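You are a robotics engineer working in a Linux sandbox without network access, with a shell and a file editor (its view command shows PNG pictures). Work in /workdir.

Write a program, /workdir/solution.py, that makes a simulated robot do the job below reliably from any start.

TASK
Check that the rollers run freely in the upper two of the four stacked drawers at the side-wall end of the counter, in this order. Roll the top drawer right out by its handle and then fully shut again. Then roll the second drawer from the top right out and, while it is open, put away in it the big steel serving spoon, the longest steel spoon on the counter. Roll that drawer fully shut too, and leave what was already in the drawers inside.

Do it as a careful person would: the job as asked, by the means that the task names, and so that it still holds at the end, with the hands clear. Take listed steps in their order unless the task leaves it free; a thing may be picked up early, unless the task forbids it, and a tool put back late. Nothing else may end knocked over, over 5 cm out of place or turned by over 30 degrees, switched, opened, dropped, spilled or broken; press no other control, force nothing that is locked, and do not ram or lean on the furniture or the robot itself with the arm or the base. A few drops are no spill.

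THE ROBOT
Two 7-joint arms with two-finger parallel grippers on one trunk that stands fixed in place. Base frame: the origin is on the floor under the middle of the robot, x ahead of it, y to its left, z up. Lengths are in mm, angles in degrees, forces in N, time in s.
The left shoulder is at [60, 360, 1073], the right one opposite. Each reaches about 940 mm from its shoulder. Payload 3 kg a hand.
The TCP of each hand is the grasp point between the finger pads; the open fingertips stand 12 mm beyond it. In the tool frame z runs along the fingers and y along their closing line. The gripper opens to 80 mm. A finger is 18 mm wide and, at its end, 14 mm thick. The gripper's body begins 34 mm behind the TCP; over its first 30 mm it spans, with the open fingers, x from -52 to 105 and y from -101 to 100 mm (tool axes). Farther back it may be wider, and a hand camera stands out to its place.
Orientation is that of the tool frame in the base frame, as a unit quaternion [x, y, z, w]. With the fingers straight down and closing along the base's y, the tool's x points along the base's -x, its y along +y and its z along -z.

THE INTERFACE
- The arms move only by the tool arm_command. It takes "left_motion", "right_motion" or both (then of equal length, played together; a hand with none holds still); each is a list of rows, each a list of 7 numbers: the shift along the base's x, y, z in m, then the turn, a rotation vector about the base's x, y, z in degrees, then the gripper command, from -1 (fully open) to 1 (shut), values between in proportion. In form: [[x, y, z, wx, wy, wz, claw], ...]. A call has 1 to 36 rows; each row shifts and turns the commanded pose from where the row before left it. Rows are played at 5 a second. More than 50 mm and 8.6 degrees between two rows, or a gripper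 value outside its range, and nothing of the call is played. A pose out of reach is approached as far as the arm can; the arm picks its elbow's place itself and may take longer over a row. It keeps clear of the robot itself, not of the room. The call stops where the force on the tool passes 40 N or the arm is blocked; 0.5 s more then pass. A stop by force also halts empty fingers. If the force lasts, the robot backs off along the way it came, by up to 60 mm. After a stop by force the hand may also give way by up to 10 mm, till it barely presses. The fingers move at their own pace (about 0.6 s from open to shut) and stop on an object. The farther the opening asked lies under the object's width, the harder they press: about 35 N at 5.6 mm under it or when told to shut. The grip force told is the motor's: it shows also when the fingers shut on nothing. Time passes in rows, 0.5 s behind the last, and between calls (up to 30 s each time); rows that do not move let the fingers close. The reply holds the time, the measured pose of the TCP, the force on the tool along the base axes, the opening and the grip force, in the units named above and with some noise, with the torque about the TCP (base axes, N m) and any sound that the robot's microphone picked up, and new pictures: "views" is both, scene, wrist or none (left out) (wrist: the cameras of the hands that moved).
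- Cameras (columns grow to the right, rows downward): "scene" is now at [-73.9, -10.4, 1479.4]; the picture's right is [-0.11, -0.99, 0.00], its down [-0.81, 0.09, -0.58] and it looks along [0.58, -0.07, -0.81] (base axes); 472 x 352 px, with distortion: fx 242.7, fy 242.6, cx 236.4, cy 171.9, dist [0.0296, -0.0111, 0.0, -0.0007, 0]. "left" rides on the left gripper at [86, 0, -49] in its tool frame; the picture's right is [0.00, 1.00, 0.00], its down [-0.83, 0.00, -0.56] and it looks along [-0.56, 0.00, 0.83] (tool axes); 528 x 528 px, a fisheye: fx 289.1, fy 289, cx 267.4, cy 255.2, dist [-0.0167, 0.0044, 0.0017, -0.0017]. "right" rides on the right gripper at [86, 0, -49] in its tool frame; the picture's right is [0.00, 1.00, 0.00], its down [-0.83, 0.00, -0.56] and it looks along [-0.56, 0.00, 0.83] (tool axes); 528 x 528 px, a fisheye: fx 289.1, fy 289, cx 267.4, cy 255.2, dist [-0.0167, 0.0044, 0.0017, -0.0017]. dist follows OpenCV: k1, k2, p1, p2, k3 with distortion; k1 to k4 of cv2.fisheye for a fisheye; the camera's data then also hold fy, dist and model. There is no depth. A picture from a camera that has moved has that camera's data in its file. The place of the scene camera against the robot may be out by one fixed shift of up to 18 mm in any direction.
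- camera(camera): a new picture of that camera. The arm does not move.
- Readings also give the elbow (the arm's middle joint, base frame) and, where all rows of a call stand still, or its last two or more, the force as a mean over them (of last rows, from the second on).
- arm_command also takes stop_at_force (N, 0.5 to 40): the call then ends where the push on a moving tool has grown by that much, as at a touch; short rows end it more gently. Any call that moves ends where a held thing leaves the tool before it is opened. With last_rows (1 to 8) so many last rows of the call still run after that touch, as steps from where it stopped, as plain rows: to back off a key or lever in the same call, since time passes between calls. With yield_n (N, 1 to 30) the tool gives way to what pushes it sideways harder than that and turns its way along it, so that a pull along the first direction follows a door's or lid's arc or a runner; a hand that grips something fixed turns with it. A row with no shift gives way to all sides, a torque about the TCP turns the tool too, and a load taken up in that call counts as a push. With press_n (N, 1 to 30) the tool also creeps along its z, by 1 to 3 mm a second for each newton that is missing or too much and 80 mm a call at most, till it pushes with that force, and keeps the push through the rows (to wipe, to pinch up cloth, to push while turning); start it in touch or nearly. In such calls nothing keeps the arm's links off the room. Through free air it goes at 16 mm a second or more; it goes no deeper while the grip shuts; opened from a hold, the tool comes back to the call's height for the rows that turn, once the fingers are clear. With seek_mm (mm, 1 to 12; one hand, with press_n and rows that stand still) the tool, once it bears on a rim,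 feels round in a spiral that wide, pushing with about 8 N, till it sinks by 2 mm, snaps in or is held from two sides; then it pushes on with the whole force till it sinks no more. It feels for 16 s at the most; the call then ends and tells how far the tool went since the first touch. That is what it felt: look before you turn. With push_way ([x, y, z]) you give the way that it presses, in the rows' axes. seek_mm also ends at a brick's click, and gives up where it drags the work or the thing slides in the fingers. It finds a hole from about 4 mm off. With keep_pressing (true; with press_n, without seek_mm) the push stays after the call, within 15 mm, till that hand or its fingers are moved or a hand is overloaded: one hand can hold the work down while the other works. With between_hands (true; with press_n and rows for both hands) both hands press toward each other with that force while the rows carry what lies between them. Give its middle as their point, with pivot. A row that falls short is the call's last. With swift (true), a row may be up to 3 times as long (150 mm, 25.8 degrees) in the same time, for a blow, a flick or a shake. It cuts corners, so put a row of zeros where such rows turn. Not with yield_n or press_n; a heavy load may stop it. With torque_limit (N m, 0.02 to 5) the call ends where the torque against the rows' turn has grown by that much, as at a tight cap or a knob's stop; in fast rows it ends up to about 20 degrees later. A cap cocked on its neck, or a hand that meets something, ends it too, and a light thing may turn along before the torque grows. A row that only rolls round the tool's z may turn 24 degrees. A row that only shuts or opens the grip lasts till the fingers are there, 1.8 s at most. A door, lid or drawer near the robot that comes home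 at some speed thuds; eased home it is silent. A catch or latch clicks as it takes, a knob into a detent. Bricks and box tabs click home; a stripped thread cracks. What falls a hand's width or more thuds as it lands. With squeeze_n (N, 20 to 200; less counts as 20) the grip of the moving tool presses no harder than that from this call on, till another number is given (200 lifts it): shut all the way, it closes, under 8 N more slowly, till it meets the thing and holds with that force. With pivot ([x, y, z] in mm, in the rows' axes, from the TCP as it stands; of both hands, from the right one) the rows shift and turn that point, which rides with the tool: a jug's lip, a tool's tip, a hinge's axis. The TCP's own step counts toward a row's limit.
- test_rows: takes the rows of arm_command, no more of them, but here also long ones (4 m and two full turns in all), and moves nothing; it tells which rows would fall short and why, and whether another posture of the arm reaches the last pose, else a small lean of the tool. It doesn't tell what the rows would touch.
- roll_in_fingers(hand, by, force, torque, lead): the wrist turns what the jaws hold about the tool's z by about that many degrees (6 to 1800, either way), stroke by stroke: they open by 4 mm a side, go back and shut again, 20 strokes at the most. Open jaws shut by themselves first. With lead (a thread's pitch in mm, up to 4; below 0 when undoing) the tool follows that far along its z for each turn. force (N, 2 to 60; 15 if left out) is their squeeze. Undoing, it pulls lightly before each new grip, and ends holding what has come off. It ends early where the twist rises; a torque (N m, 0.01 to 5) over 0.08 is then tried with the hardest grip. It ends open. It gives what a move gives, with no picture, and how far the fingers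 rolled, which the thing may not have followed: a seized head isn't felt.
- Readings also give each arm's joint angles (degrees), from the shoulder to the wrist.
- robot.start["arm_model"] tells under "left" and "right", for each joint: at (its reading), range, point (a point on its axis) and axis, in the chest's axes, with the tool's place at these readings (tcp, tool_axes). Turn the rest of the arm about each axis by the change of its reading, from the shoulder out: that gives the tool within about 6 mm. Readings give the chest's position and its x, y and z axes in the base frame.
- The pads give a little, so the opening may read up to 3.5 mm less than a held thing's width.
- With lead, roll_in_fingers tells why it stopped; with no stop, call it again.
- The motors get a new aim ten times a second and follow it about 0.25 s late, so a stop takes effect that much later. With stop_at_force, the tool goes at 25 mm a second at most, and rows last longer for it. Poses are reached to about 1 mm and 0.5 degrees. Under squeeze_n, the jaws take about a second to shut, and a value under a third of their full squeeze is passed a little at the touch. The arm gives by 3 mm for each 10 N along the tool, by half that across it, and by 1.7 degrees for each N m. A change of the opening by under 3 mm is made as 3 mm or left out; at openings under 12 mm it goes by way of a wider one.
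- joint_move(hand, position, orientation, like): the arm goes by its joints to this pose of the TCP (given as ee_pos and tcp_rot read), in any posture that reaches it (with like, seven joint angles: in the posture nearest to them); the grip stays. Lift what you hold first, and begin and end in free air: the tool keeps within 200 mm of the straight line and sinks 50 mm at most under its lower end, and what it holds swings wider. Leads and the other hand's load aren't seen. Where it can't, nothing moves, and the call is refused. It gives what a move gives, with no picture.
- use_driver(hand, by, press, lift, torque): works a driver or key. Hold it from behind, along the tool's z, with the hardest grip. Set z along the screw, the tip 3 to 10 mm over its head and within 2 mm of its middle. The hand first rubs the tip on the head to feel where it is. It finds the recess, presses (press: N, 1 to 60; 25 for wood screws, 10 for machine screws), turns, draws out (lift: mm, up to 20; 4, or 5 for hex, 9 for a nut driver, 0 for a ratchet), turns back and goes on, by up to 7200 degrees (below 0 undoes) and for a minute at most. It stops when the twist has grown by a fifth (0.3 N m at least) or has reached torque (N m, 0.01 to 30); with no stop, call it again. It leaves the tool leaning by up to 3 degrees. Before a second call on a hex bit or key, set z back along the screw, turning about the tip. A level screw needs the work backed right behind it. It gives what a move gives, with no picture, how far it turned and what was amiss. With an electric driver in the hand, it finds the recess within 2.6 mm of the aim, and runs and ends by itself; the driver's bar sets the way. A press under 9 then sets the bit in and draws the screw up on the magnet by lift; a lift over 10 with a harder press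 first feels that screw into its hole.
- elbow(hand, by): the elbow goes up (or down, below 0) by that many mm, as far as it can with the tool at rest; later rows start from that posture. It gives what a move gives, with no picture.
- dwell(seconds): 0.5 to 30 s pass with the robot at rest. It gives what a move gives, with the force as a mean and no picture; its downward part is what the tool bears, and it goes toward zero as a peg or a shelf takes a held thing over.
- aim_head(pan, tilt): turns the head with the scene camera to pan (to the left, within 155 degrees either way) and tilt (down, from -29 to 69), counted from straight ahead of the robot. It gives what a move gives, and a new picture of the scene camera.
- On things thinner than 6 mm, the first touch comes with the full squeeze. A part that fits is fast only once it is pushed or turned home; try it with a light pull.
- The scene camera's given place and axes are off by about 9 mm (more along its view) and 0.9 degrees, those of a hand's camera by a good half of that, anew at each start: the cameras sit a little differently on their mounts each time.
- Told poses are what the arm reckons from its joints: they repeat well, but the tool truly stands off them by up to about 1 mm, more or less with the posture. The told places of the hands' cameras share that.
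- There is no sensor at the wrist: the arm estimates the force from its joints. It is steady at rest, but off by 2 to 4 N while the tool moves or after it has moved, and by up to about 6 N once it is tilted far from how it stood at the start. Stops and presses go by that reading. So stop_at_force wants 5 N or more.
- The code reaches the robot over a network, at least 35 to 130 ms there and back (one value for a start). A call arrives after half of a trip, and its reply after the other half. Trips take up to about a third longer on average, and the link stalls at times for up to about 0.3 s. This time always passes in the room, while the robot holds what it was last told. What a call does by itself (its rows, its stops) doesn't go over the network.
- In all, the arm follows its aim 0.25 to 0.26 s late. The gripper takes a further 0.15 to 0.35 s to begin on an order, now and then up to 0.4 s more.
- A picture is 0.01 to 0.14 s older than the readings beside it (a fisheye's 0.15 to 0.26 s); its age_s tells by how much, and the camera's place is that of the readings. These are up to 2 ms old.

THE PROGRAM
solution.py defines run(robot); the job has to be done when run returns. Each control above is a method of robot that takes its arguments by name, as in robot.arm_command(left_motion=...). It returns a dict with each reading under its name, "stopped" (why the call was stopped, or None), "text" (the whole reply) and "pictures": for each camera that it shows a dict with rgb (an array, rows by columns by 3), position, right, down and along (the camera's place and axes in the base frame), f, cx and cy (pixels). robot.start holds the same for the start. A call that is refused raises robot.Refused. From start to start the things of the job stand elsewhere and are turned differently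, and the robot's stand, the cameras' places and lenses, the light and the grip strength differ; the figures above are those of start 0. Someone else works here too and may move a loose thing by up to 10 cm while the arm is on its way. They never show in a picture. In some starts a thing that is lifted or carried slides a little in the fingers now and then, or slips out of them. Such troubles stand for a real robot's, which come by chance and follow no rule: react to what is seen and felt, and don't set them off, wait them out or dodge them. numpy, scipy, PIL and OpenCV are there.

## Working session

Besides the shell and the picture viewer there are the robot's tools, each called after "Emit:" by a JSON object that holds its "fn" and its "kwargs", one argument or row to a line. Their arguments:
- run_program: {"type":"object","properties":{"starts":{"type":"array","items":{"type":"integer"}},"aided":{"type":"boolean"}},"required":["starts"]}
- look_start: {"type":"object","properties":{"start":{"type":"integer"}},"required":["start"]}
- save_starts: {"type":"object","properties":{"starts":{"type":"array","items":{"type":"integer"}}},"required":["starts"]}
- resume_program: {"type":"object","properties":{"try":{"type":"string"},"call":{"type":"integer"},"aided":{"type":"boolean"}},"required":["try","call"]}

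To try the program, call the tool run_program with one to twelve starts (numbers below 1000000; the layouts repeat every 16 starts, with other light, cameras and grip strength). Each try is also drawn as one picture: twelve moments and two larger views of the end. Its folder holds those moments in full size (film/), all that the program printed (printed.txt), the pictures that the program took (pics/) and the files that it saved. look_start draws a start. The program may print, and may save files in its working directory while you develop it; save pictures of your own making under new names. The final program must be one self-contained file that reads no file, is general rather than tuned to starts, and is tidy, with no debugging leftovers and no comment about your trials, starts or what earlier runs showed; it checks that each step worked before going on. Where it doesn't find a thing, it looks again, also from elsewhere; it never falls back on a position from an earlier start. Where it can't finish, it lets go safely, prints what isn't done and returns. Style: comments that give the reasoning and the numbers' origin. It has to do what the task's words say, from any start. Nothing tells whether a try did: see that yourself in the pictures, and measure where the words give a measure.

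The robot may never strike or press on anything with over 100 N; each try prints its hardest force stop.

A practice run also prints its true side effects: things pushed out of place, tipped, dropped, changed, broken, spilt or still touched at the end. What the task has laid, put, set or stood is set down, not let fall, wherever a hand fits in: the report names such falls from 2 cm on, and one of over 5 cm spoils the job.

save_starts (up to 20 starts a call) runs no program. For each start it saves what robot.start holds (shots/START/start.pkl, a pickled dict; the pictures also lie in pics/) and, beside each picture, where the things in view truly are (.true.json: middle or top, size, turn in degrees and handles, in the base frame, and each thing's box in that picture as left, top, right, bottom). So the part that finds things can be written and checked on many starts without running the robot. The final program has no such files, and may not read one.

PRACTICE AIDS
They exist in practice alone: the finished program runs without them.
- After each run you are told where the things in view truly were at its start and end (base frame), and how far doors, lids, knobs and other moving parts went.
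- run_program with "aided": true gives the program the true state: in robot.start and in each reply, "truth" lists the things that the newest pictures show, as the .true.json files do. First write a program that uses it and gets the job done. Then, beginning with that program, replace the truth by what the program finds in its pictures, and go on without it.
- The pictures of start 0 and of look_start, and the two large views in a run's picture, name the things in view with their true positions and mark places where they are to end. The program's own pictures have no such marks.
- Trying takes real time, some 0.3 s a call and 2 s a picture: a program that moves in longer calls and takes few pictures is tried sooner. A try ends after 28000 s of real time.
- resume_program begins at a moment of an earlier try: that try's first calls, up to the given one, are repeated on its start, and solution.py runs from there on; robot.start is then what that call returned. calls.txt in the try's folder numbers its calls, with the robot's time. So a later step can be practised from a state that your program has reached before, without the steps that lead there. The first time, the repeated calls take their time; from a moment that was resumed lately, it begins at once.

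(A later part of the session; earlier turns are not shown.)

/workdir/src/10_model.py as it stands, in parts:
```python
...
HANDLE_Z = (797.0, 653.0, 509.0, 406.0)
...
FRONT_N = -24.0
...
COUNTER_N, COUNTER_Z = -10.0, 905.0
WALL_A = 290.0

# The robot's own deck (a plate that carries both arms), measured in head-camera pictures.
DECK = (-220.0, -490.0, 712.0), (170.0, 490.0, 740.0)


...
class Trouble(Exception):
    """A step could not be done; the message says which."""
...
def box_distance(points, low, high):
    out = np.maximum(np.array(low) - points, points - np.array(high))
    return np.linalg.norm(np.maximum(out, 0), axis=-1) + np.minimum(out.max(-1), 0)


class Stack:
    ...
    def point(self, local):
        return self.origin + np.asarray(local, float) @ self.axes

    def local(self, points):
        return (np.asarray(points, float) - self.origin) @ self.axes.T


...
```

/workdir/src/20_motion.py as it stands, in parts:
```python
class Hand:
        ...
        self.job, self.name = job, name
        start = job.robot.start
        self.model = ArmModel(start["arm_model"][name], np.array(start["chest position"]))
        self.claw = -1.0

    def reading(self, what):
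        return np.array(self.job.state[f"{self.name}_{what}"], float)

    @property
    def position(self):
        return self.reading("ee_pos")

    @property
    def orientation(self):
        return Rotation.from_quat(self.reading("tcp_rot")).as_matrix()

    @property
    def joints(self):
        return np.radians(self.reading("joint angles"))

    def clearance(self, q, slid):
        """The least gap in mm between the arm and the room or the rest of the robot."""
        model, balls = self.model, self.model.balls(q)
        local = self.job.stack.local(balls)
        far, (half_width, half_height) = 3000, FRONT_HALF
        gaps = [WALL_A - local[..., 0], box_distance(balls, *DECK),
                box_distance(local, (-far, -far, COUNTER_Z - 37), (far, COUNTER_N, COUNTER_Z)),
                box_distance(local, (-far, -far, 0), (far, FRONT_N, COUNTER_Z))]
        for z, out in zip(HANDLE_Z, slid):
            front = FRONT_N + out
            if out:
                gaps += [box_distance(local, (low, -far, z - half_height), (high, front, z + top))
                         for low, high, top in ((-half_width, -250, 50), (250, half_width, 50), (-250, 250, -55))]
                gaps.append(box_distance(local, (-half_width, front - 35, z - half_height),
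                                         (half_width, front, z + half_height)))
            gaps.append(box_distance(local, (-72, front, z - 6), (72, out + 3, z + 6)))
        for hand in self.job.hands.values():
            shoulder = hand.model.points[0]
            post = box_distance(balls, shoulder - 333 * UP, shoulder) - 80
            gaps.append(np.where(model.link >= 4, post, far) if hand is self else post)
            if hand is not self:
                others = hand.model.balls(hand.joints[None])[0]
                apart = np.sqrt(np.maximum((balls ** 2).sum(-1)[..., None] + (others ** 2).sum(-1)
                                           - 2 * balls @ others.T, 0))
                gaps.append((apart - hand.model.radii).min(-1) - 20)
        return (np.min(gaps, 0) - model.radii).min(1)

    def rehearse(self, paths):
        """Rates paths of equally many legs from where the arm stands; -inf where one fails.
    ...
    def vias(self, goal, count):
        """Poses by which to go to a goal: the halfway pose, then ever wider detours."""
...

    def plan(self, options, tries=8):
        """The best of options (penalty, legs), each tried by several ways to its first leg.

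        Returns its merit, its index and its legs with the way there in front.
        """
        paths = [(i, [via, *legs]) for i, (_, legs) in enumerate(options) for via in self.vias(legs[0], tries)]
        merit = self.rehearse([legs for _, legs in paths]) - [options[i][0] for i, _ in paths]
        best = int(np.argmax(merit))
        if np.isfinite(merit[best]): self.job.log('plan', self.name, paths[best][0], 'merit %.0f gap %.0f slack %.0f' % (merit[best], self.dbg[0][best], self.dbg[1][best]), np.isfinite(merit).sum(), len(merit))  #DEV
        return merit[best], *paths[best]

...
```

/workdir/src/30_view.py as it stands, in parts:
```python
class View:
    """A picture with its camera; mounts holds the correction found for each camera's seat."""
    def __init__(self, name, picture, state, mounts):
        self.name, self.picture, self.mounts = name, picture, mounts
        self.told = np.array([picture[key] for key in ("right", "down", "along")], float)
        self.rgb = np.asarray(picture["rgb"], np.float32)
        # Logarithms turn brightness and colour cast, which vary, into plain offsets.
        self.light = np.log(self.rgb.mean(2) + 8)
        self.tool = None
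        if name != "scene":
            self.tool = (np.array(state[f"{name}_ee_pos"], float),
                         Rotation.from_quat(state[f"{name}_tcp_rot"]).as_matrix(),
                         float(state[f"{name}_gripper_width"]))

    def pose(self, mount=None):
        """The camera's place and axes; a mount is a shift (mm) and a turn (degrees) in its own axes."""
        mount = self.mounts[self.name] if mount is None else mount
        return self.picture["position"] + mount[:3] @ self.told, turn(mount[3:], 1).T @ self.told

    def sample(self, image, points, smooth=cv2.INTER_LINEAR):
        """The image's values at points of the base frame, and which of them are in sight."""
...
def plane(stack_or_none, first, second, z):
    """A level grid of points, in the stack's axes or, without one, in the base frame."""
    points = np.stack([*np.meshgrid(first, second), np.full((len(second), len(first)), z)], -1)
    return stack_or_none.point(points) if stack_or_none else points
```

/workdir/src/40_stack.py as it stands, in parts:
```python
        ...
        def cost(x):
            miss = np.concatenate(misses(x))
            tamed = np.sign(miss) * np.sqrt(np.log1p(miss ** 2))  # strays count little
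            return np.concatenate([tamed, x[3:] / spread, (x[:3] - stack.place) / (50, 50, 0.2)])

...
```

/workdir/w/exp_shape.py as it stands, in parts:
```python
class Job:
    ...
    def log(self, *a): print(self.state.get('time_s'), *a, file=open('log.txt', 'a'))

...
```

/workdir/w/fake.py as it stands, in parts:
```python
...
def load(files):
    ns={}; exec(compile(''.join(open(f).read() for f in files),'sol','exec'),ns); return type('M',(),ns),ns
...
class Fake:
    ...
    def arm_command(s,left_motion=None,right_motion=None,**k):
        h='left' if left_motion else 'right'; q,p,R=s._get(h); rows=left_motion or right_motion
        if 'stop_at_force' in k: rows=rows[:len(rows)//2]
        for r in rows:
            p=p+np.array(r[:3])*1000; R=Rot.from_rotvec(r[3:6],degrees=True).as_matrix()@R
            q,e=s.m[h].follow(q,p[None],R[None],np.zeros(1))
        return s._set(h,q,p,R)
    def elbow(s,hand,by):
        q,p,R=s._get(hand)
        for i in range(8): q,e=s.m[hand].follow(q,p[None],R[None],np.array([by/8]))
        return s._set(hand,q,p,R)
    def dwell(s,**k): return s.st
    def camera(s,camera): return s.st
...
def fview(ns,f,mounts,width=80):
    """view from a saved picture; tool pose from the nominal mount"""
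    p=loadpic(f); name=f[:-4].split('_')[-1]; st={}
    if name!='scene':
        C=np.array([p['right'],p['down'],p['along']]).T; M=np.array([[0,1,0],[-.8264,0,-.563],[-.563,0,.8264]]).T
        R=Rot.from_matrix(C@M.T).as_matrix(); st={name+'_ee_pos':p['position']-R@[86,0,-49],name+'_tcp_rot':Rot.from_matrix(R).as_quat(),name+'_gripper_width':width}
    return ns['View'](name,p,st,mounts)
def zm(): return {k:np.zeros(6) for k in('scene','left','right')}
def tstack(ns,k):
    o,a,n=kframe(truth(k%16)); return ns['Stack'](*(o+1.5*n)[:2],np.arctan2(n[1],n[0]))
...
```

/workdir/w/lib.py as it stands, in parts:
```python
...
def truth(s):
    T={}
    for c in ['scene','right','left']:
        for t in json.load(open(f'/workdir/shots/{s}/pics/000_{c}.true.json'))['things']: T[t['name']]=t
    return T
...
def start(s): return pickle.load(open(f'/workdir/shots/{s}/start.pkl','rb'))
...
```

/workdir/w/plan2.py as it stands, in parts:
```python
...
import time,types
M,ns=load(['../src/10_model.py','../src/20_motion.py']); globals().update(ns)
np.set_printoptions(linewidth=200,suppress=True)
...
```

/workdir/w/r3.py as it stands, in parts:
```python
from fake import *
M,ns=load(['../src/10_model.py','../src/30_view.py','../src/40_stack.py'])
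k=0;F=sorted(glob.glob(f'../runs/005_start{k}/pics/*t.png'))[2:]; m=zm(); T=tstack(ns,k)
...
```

View /workdir/w/o.png

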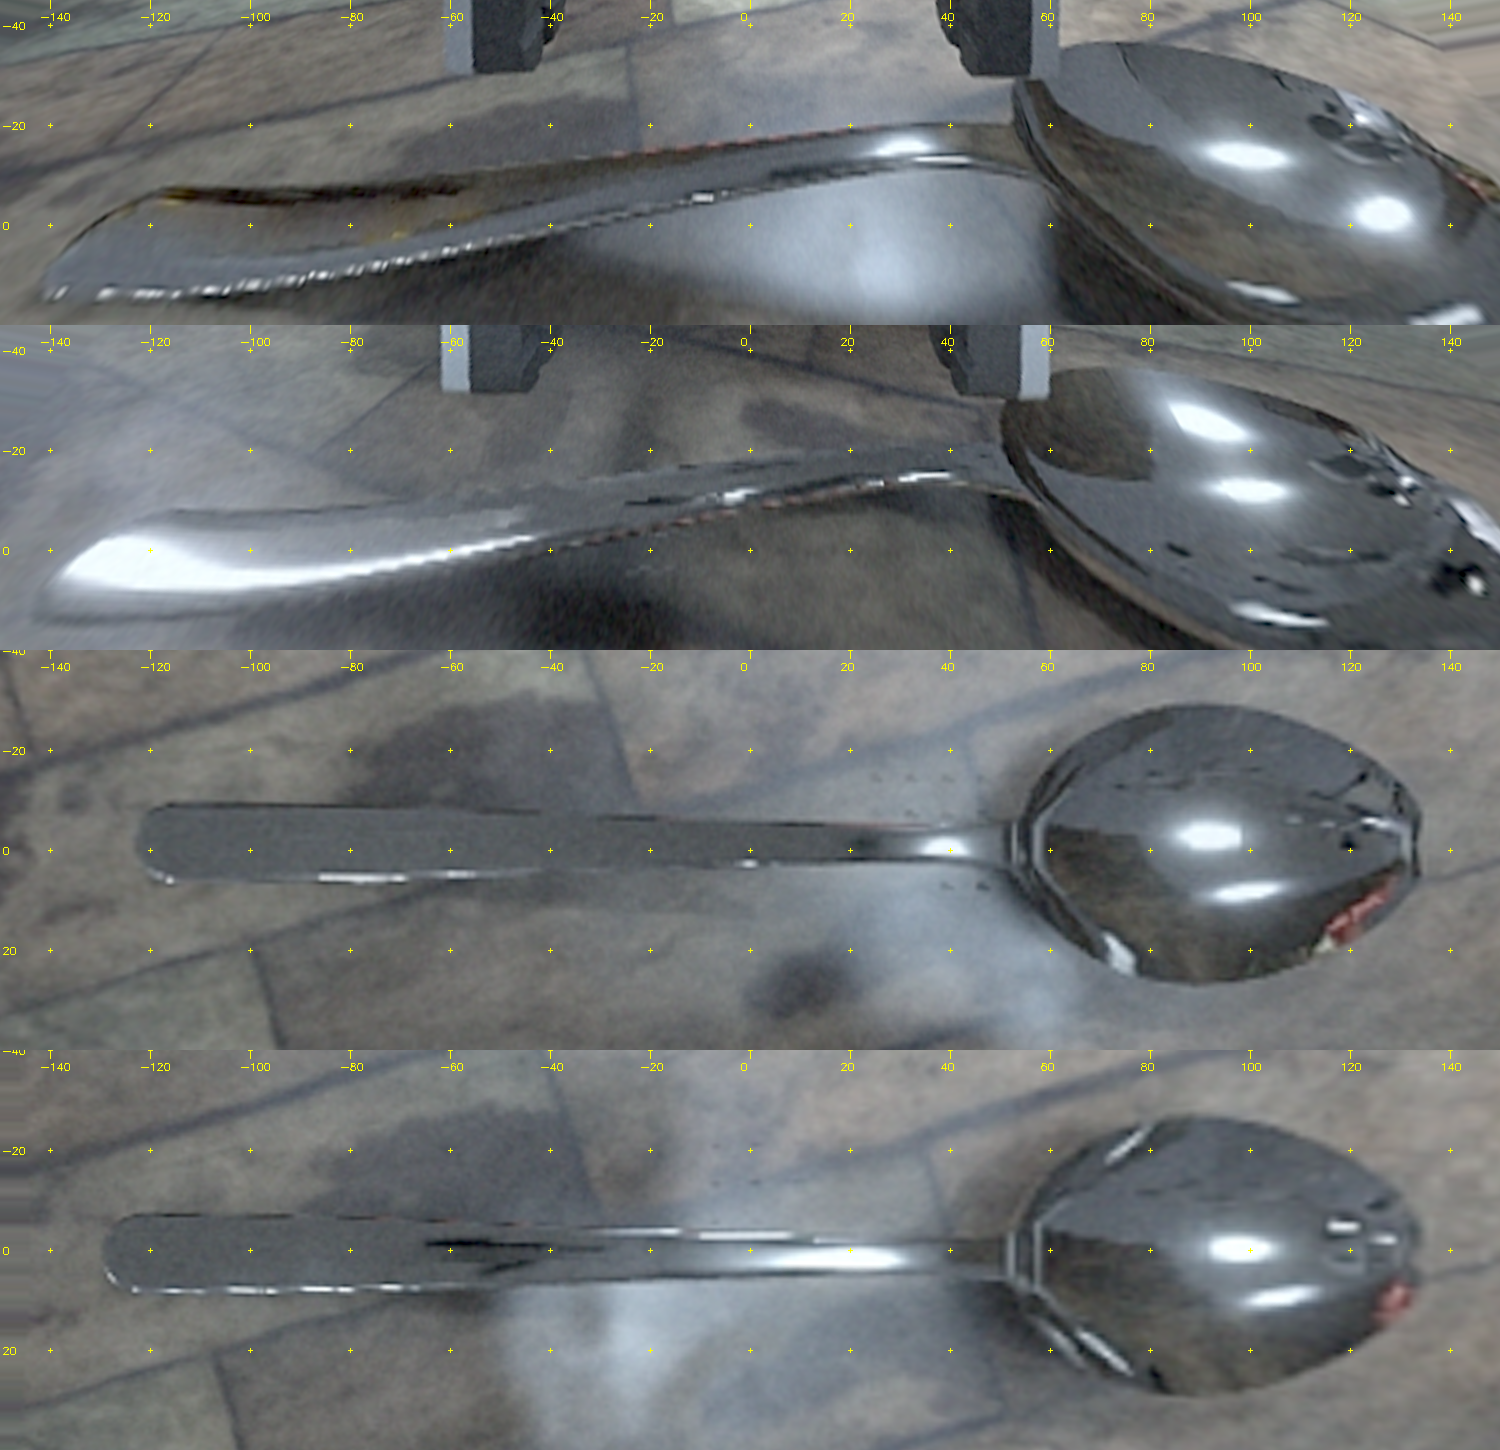

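```bash
cd /workdir && cat > src/50_spoon.py <<'E'


# The serving spoon, measured in close pictures from above and from both sides: mm along it
# from its middle toward the bowl, half its width there, and the height of its edge when it
# lies. At 268 mm it is the longest steel spoon; the outline of a smaller one does not fit.
SPOON = np.array([(-134, 2, 3), (-130, 6.5, 3), (-122, 8.3, 3), (-90, 8.2, 4.5), (-60, 7.3, 7.5), (-30, 5.8, 11.5),
                  (0, 4.7, 15.5), (30, 3.9, 19.5), (50, 4.2, 20.5), (53, 7, 20.5), (57, 13, 20.5), (65, 20.5, 20),
                  (75, 26, 19), (90, 28.3, 18), (105, 26, 17), (118, 20, 16), (128, 12, 15), (134, 3, 14.5)])

# A spoon that lies: its middle in the stack's axes (z is what it lies on), the angle in
# degrees from a toward n in which its bowl points, and how well it fits the pictures.
Spoon = namedtuple("Spoon", "middle angle score")


def spoon_outline(step):
    """The outline's places and directions (as complex numbers), heights, and its three parts."""
    edge = SPOON[:, 0] + 1j * SPOON[:, 1]
    run = np.concatenate([[0], np.cumsum(np.abs(np.diff(edge)))])
    steps = np.arange(step / 2, run[-1], step)
    places, heights = np.interp(steps, run, edge), np.interp(steps, run, SPOON[:, 2])
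    ways, bowl = np.exp(1j * np.angle(np.gradient(places))), places.real > 52
    return (np.r_[places, places.conj()], np.r_[ways, ways.conj()], np.r_[heights, heights],
            np.r_[np.where(bowl, 2, 0), np.where(bowl, 2, 1)])


def edge_field(views, stack, along, out, z, blur):
    """The edges that the views show on a level, as complex numbers of twice their direction.

    Steel mirrors the room and is now darker, now lighter than what it lies on, so the sign
    of an edge is dropped, and its strength counts only up to a point.
    """
    cell, points = along[1] - along[0], plane(stack, along, out, z)
    total, weight = 0, 0
    for view in views:
        colour, seen = view.sample(view.tones, points)
        across, down = (cv2.Sobel(cv2.GaussianBlur(colour, (0, 0), 1 / cell), cv2.CV_32F, *order) / (8 * cell)
                        for order in ((1, 0), (0, 1)))
        slope = across + 1j * down
        seen &= np.linalg.norm(points - view.pose()[0], axis=-1) < 650  # beyond, the handle is under 4 px
        # The grain of the counter and of the camera makes slopes of up to 0.03 a mm.
        total = total - seen * (slope ** 2).sum(-1) / ((np.abs(slope) ** 2).sum(-1) + 0.03 ** 2)
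        weight = weight + seen
    return ndimage.gaussian_filter((total / np.maximum(weight, 1)).astype(np.complex64), blur / cell)


def match_spoon(views, stack, level, along, out, angles, blur):
    """The spoon that fits best among these places of its middle and these angles."""
    cell = along[1] - along[0]
    margin = int(140 / cell)
    wide = [axis[0] + cell * np.arange(-margin, len(axis) + margin) for axis in (along, out)]
    places, ways, heights, parts = spoon_outline(max(3 * cell, 4))
    # The spoon is arched, so each piece of its outline is sought on the nearest of four levels.
    layers = np.clip(np.round((heights - 4) / 5), 0, 3).astype(int)
    fields = [edge_field(views, stack, *wide, level + 4 + 5 * layer, blur) for layer in range(4)]
    fields = [(field.real.copy(), field.imag.copy()) for field in fields]
    best = Spoon(None, None, -np.inf)
    for angle in angles:
        spin = np.exp(1j * np.radians(angle))
        fits = np.zeros((3, len(out), len(along)), np.float32)
        for place, way, layer, part in zip(places * spin / cell, (ways * spin) ** 2, layers, parts):
            column, row = margin + round(place.real), margin + round(place.imag)
            for field, share in zip(fields[layer], (way.real, way.imag)):
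                fits[part] += float(share) * field[row:row + len(out), column:column + len(along)]
        fits /= np.bincount(parts)[:, None, None]
        # A joint in the counter's pattern passes for a handle's edge, but not for a bowl too.
        score = np.sqrt(np.maximum(fits[0] + fits[1], 0) / 2 * np.maximum(fits[2], 0))
        row, column = np.unravel_index(np.argmax(score), score.shape)
        if score[row, column] > best.score:
            best = Spoon(np.array([along[column], out[row], level]), angle, float(score[row, column]))
    return best


def refine_spoon(views, stack, spoon, reach=6):
    along, out = (middle + np.arange(-reach, reach + 1.0) for middle in spoon.middle[:2])
    return match_spoon(views, stack, spoon.middle[2], along, out, spoon.angle + np.arange(-4, 4.1, 0.5), 1.0)


def search_spoon(views, stack, level, along, out):
    """The spoon anywhere between these bounds (a and n), turned any way."""
    rough = match_spoon(views, stack, level, np.arange(*along, 2.0), np.arange(*out, 2.0), np.arange(0, 360, 2.5), 1.5)
    return refine_spoon(views, stack, rough)
E
python3 - <<'E'
s=open('src/30_view.py').read()
s=s.replace("""        self.light = np.log(self.rgb.mean(2) + 8)
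""","""        self.light = np.log(self.rgb.mean(2) + 8)
        red, green, blue = np.moveaxis(np.log(cv2.GaussianBlur(self.rgb, (0, 0), 1.0) + 8), 2, 0)
        # Hue varies less than brightness does, and shadows leave it alone, so it is weighted up.
        self.tones = np.dstack([self.light, 2 * (red - blue), 2 * green - red - blue])
""")
open('src/30_view.py','w').write(s)
E
cat > w/t_spoon.py <<'E'
from fake import *
import time
M,ns=load(['../src/10_model.py','../src/30_view.py','../src/40_stack.py','../src/50_spoon.py']); np.set_printoptions(linewidth=200,suppress=True)
def tsp(T,t):
    c=T.local(t['centre']); u=np.array([np.cos(np.radians(t['yaw'])),np.sin(np.radians(t['yaw'])),0])@T.axes.T
    return c,np.degrees(np.arctan2(u[1],u[0]))
def serr(sp,c,ang):
    d=sp.middle[:2]-c[:2]; u=np.array([np.cos(np.radians(ang)),np.sin(np.radians(ang))])
    return '%.2f (%5.1f %5.1f %5.1f)'%(sp.score,d@u,u[0]*d[1]-u[1]*d[0],(sp.angle-ang+180)%360-180)
if __name__=='__main__':
  for k in (0,1,2,5,7,8):
    F=sorted(glob.glob(f'../runs/005_start{k}/pics/*t.png'))[2:]; m=zm(); T=tstack(ns,k)
    idx=[0,1,4,5,6] if k!=7 else [0,1,4,5]
    V=[fview(ns,F[i],m,80 if j<len(idx)-2 else 40) for j,i in enumerate(idx)]
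    st,cnt=ns['fit_stack']([(v,(0,0)) for v in V],T,m)
    c,ang=tsp(st,truth(k)['serving spoon']); W=[fview(ns,f,m) for f in F[2:4]]; t=time.time()
    out=[serr(ns['search_spoon'](w,st,905,(-420,200),(-350,0)),c,ang) for w in (W[:1],W[1:],W)]; t=time.time()-t
    # best false match: search away from the spoon
    fal=[max(ns['search_spoon'](w,st,905,b,(-420,0)).score for b in((-600,c[0]-60),(c[0]+60,250))) for w in (W[:1],W[1:],W)]
    print(k,*out,'%.1fs'%(t/3),np.round(fal,2))
E
cd w && python3 t_spoon.py
```

```text
0 0.59 (  6.8   1.4  -0.5) 0.64 (  2.7   1.6  -0.5) 0.60 (  4.9   2.0  -0.5) 2.3s [0.42 0.44 0.42]
1 0.59 (  2.4   0.0  -0.4) 0.67 (  9.4  -0.6  -0.4) 0.61 ( 11.4   0.2  -0.9) 1.7s [0.46 0.41 0.35]
2 0.69 (  3.7  -0.8   0.6) 0.70 (  5.6  -1.2   0.6) 0.69 (  4.7  -1.0   0.6) 1.6s [0.44 0.43 0.43]
5 0.58 (  1.7   0.3   0.3) 0.55 (  3.1   2.8   0.3) 0.53 (  6.8   0.8  -0.2) 1.7s [0.44 0.33 0.42]
7 0.64 ( -0.3  -0.8   0.1) 0.61 ( -0.3  -0.8  -0.4) 0.62 ( -0.3  -0.8  -0.4) 1.9s [0.46 0.43 0.43]
8 0.62 (  2.9  -0.7  -0.4) 0.56 (  1.5   1.9   0.6) 0.56 (  0.6   1.4   0.6) 2.0s [0.44 0.35 0.41]
```

```bash
cd /workdir && python3 - <<'E'
s=open('src/10_model.py').read()
s=s.replace("""WALL_A = 290.0
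""","""WALL_A = 290.0
# Inside the second drawer: its floor, half its width, and how far behind the handle the
# front and back walls stand.
FLOOR_Z, INSIDE_HALF, INSIDE_FRONT, INSIDE_BACK = 617.0, 255.0, 75.0, 550.0
""")
open('src/10_model.py','w').write(s)
s=open('src/20_motion.py').read()
old=s[s.index("        for z, out in zip(HANDLE_Z, slid):"):s.index("        for hand in self.job.hands.values():")]
new='''        # Dishes some 65 mm high crowd the back of the counter. Their exact places are not
        # known, so this gap only ranks the ways and never rules one out.
        dishes = box_distance(local, (-far, -far, 0), (far, -295, COUNTER_Z + 65)) - model.radii
        gaps.append(10 * np.logaddexp(0, dishes / 10) + model.radii)
        for z, out in zip(HANDLE_Z, slid):
            front = FRONT_N + out
            if out > 1:
                # Side walls, the floor with flat utensils on it, the front wall and its panel.
                gaps += [box_distance(local, (low, -far, z - half_height), (high, front, z + top)) for low, high, top in (
                    (-half_width, -INSIDE_HALF, 50), (INSIDE_HALF, half_width, 50), (-half_width, half_width, -20))]
                gaps.append(box_distance(local, (-half_width, out - INSIDE_FRONT, z - half_height), (half_width, front, z + 50)))
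                gaps.append(box_distance(local, (-half_width, front - 25, z - half_height), (half_width, front, z + half_height)))
            gaps.append(box_distance(local, (-72, front, z - 6), (72, out + 6, z + 6)))
'''
s=s.replace(old,new)
old=s[s.index("    def plan(self"):]
new='''    def plan(self, options, tries):
        """Tries options (penalty, legs), each by several ways to its first leg.

        Returns each option's merit, and its legs with the best way there in front.
        """
        paths = [[via, *legs] for _, legs in options for via in self.vias(legs[0], tries)]
        merits = self.rehearse(paths).reshape(len(options), tries) - [[penalty] for penalty, _ in options]
        best = int(np.argmax(merits))  #DEV
        self.job.log('plan', self.name, best // tries, 'merit %.0f gap %.0f slack %.0f' % (merits.max(), self.dbg[0][best], self.dbg[1][best]), np.isfinite(merits).sum(), merits.size)  #DEV
        return merits.max(1), [paths[i * tries + k] for i, k in enumerate(merits.argmax(1))]

    def travel(self, options, what, legs=1):
        """Goes by the best way through the first legs of the best option; returns its index."""
        for tries in (max(4, 120 // len(options)), max(16, 600 // len(options))):
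            merits, paths = self.plan(options, tries)
            if merits.max() > 25:
                break
        best = int(np.argmax(merits))
        if not np.isfinite(merits[best]):
            raise Trouble(f"the {self.name} arm has no clear way to {what}")
        for leg in paths[best][:legs + 1]:
            if leg.rise:
                self.job.state = self.job.robot.elbow(hand=self.name, by=float(leg.rise))
            if stopped := self.move(leg.position, leg.orientation, speed=180):
                raise Trouble(f"the {self.name} arm was stopped on its way to {what}: {stopped}")
        self.job.log('at', what, self.job.stack.local(self.position).round(), np.degrees(self.joints).round(), 'miss %.1f' % np.linalg.norm(self.position - paths[best][legs].position))  #DEV
        return best

    def command(self, rows, **options):
        self.job.state = self.job.robot.arm_command(**{f"{self.name}_motion": rows}, **options)
        if self.job.state["stopped"]: self.job.log('  stop', self.name, self.job.stack.local(self.position).round(1), self.width, self.job.state["stopped"][:110], self.job.state.get('heard'))  #DEV
        return self.job.state["stopped"]

    def move(self, position, orientation=None, speed=150, **options):
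        """Goes straight to a pose at this many mm/s; returns why it was stopped, if it was."""
        shift = position - self.position
        swing = np.zeros(3) if orientation is None else Rotation.from_matrix(
            orientation @ self.orientation.T).as_rotvec(degrees=True)
        # Five rows a second; at the top speed of 180 a row turns 8.2 of the allowed 8.6 degrees.
        count = int(max(np.linalg.norm(shift) / (speed / 5), np.linalg.norm(swing) / (speed / 22))) + 1
        row = [*(shift / count / 1000).tolist(), *(swing / count).tolist(), self.claw]
        for done in range(0, count, 36):
            if stopped := self.command([row] * min(36, count - done), **options):
                return stopped
        return None

    def feel(self, position, orientation=None, force=8, **options):
        """Creeps to a pose, but stops at a touch."""
        return self.move(position, orientation, speed=25, stop_at_force=force, **options)

    def set_opening(self, width, **options):
        """The fingers begin up to 0.75 s late and need 0.6 s, so 1.6 s of still rows are played."""
        self.claw = 1 - width / 40
        if self.command([[0] * 6 + [self.claw]] * 8, **options):
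            self.command([[0] * 6 + [self.claw]] * 8, **options)  # a stop also halts the fingers

    def view(self):
        self.job.state = self.job.robot.dwell(seconds=0.5)  # pictures are up to 0.26 s old
        reply = self.job.robot.camera(camera=self.name)  #DEV
        self.job.note(reply)  #DEV
        return View(self.name, reply["pictures"][self.name], self.job.state, self.job.mounts)  #DEV
        picture = self.job.robot.camera(camera=self.name)["pictures"][self.name]
        return View(self.name, picture, self.job.state, self.job.mounts)
'''
s=s.replace(old,new)
s=s.replace('''    @property
    def joints(self):''','''    @property
    def width(self):
        return float(self.reading("gripper_width"))

    @property
    def joints(self):''')
open('src/20_motion.py','w').write(s)
E
cat > src/55_lanes.py <<'E'


def free_lanes(views, stack, out):
    """Places for the spoon in the open drawer, lengthwise like the other utensils, best first.

    Each is (cost, a, angle). The spoon's middle is to lie at n = out.
    """
    cell = 2.0
    along, outs = np.arange(-250, 251, cell), out + np.arange(-140, 141, cell)
    clutter = np.ones((len(outs), len(along)))
    for view in views:
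        tones, seen = view.sample(view.tones, plane(stack, along, outs, FLOOR_Z + 10))
        # The floor is plain and the counter's shadow falls straight across it, so the median
        # of a row is bare floor. The arm's own shadow lies elsewhere in each view.
        floor = np.ma.median(np.ma.array(tones, mask=np.dstack([~seen] * 3)), axis=1).filled(0)
        odd = np.clip((np.linalg.norm(tones - floor[:, None], axis=-1) - 0.15) / 0.4, 0, 1)
        clutter = np.minimum(clutter, np.where(seen, odd, 1))
    # The gripper's body rides 49 mm over the floor: only what is 36 mm wide may be as tall.
    bulky = ndimage.grey_opening(clutter, size=(18, 18))
    lengthwise, lanes = outs[:, None] - out, []
    for angle in (90, -90):
        half = np.interp(lengthwise * np.sign(angle), SPOON[:, 0], SPOON[:, 1], 0, 0)
        half = np.where(np.abs(lengthwise) < 35, 30, half)  # the opening fingers
        costs = []
        # The body is 202 mm wide and has to stay off the side walls.
        for lane in np.arange(-130, 131, 5):
            aside = np.abs(along - lane)
            footprint = np.clip((half + 16 - aside) / 16, 0, 1)
            body = (aside < 120) & (np.abs(lengthwise) < 45)
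            costs.append((((clutter * footprint).sum() + (bulky * body).sum()) * cell ** 2 / 100, lane, angle))
        while costs:
            lanes.append(min(costs))
            costs = [cost for cost in costs if abs(cost[1] - lanes[-1][1]) > 50]
    return sorted(lanes)
E
cat > w/t_lane.py <<'E'
from fake import *
M,ns=load(['../src/10_model.py','../src/30_view.py','../src/40_stack.py','../src/50_spoon.py','../src/55_lanes.py']); np.set_printoptions(linewidth=200,suppress=True)
for k,s in((0,447),(1,475),(2,447),(7,475),(8,475)):
    F=sorted(glob.glob(f'../runs/005_start{k}/pics/*right.png'))[-3:]; m=zm(); T=tstack(ns,k); V=[fview(ns,f,m) for f in F]
    for w in (V[:1],V[:2],V): print(k,[(round(float(c),1),int(a),g) for c,a,g in ns['free_lanes'](w,T,s-240)[:5]])
E
cd w; python3 t_lane.py; python3 t_fine.py | head -12; python3 -c "
from lib import *
S=start(0); print(S.keys()); print(S['arm_model']['right']['range'])"
```

```text
0 [(0.8, 20, 90), (1.3, 20, -90), (5.3, 130, 90), (9.9, 130, -90), (44.0, -35, -90)]
0 [(0.3, 20, 90), (0.3, 20, -90), (1.4, 125, 90), (3.2, 125, -90), (35.0, -35, -90)]
0 [(0.2, 25, 90), (0.2, 25, -90), (1.4, 125, 90), (2.6, 125, -90), (27.5, -30, -90)]
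1 [(1.7, 130, 90), (4.0, 130, -90), (4.6, 20, -90), (4.7, 20, 90), (34.5, -35, -90)]
1 [(0.4, 130, 90), (1.5, 125, -90), (1.5, 20, 90), (1.6, 20, -90), (27.7, -35, -90)]
1 [(0.4, 130, 90), (1.3, 25, -90), (1.4, 20, 90), (1.4, 125, -90), (20.2, -30, -90)]
2 [(1.0, 10, 90), (1.3, 120, 90), (1.3, 15, -90), (3.7, 120, -90), (36.4, -40, -90)]
2 [(0.3, 10, 90), (0.3, 15, -90), (1.1, 120, 90), (1.5, 125, -90), (30.9, -40, -90)]
2 [(0.0, 20, 90), (0.1, 25, -90), (0.4, 125, 90), (0.9, 125, -90), (17.6, -30, -90)]
7 [(0.5, 25, 90), (0.8, 25, -90), (3.2, 130, 90), (4.5, 130, -90), (34.5, -30, -90)]
7 [(0.3, 25, 90), (0.3, 25, -90), (0.9, 130, 90), (1.8, 130, -90), (24.7, -30, -90)]
7 [(0.0, 20, 90), (0.0, 20, -90), (0.8, 130, 90), (1.0, 130, -90), (26.2, -35, -90)]
8 [(1.4, 125, 90), (1.4, 15, 90), (1.7, 15, -90), (2.2, 125, -90), (39.9, -40, -90)]
8 [(0.3, 125, 90), (0.7, 20, 90), (0.8, 20, -90), (0.9, 125, -90), (26.2, -35, 90)]
8 [(0.1, 125, 90), (0.5, 20, 90), (0.5, 20, -90), (0.7, 125, -90), (22.8, -35, -90)]
0 1.21 [ 0.   0.  -0.3] [-1.5  0.9  0. ] [-1.8  0.6 -0.1] [-2.   0.4 -0.2] [-0.9  1.1  0. ] [-0.8  0.5  0.1] [76, 86, 91, 35, 64]
      [-0.2  2.3 -3.8 -0.2 -0.1 -0.3] [ 2.5 -0.7 -2.3 -0.1  0.3  0.2]
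1 1.27 [-3.5  3.5  3.7] [1.4 3.1 0.1] [ 0.1 -0.4  0.4] [-0.4 -0.5  0.3] [-0.7 -0.9  0.2] [-1.6 -1.   0.1] [91, 89, 91, 45, 65]
      [ 1.1  1.6  4.5 -0.3  0.   0.6] [ 5.2  2.4 -3.  -0.2 -0.1  0. ]
2 1.27 [-10.6   3.5   3.7] [-5.3  2.8 -0.1] [-3.2 -1.6  0.3] [-3.5 -1.6  0.3] [-2.8 -2.1  0.4] [-2.1 -2.1  0.6] [91, 91, 90, 46, 60]
      [ 2.8  0.8  2.  -0.3  0.5  0. ] [ 4.5 -1.8 -3.7 -0.2 -0.   0.1]
5 1.19 [3.5 3.5 3.7] [ 5.   4.7 -0.2] [-0.1  0.1  0.4] [-0.3 -0.   0.6] [-0.1  0.3  0.7] [-0.   0.1  0.7] [88, 87, 90, 30, 50]
      [-0.7  2.3  9.2 -0.  -0.1 -0.2] [ 2.9 -3.8  2.5  0.1  0.   0. ]
7 1.24 [ 5.  -5.   1.7] [ 5.1 -3.6  0.6] [ 0.7 -0.9  0.9] [-0.3 -2.4  0.4] [-0.6 -2.1  0.6] [88, 86, 41, 55]
      [-5.7 -1.   1.8 -0.2 -0.   0.4] [0. 0. 0. 0. 0. 0.]
8 1.19 [-10.6  -3.5   3.7] [-3.8 -2.1 -0.2] [ 0.  -0.5  0.3] [ 0.  -0.5  0.2] [ 0.2 -0.7  0.4] [ 0.7 -0.4  0.6] [89, 91, 92, 28, 64]
      [  1.    0.1 -10.7   0.3   0.2  -0.2] [-0.4 -4.1 10.9 -0.3  0.1 -0.5]
dict_keys(['stopped', 'text', 'time_s', 'left_ee_pos', 'left_tcp_rot', 'left_contact_force', 'left_ft_torque', 'left_gripper_width', 'left_grasp_force', 'left_joint angles', 'left_elbow', 'right_ee_pos', 'right_tcp_rot', 'right_contact_force', 'right_ft_torque', 'right_gripper_width', 'right_grasp_force', 'right_joint angles', 'right_elbow', 'chest position', 'chest axes', 'head pan, tilt', 'pictures', 'arm_model'])
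[[-164.0, 164.0], [-99.0, 99.0], [-164.0, 164.0], [6.0, 174.0], [-164.0, 164.0], [-33.0, 179.0], [-209.0, 119.0]]
```

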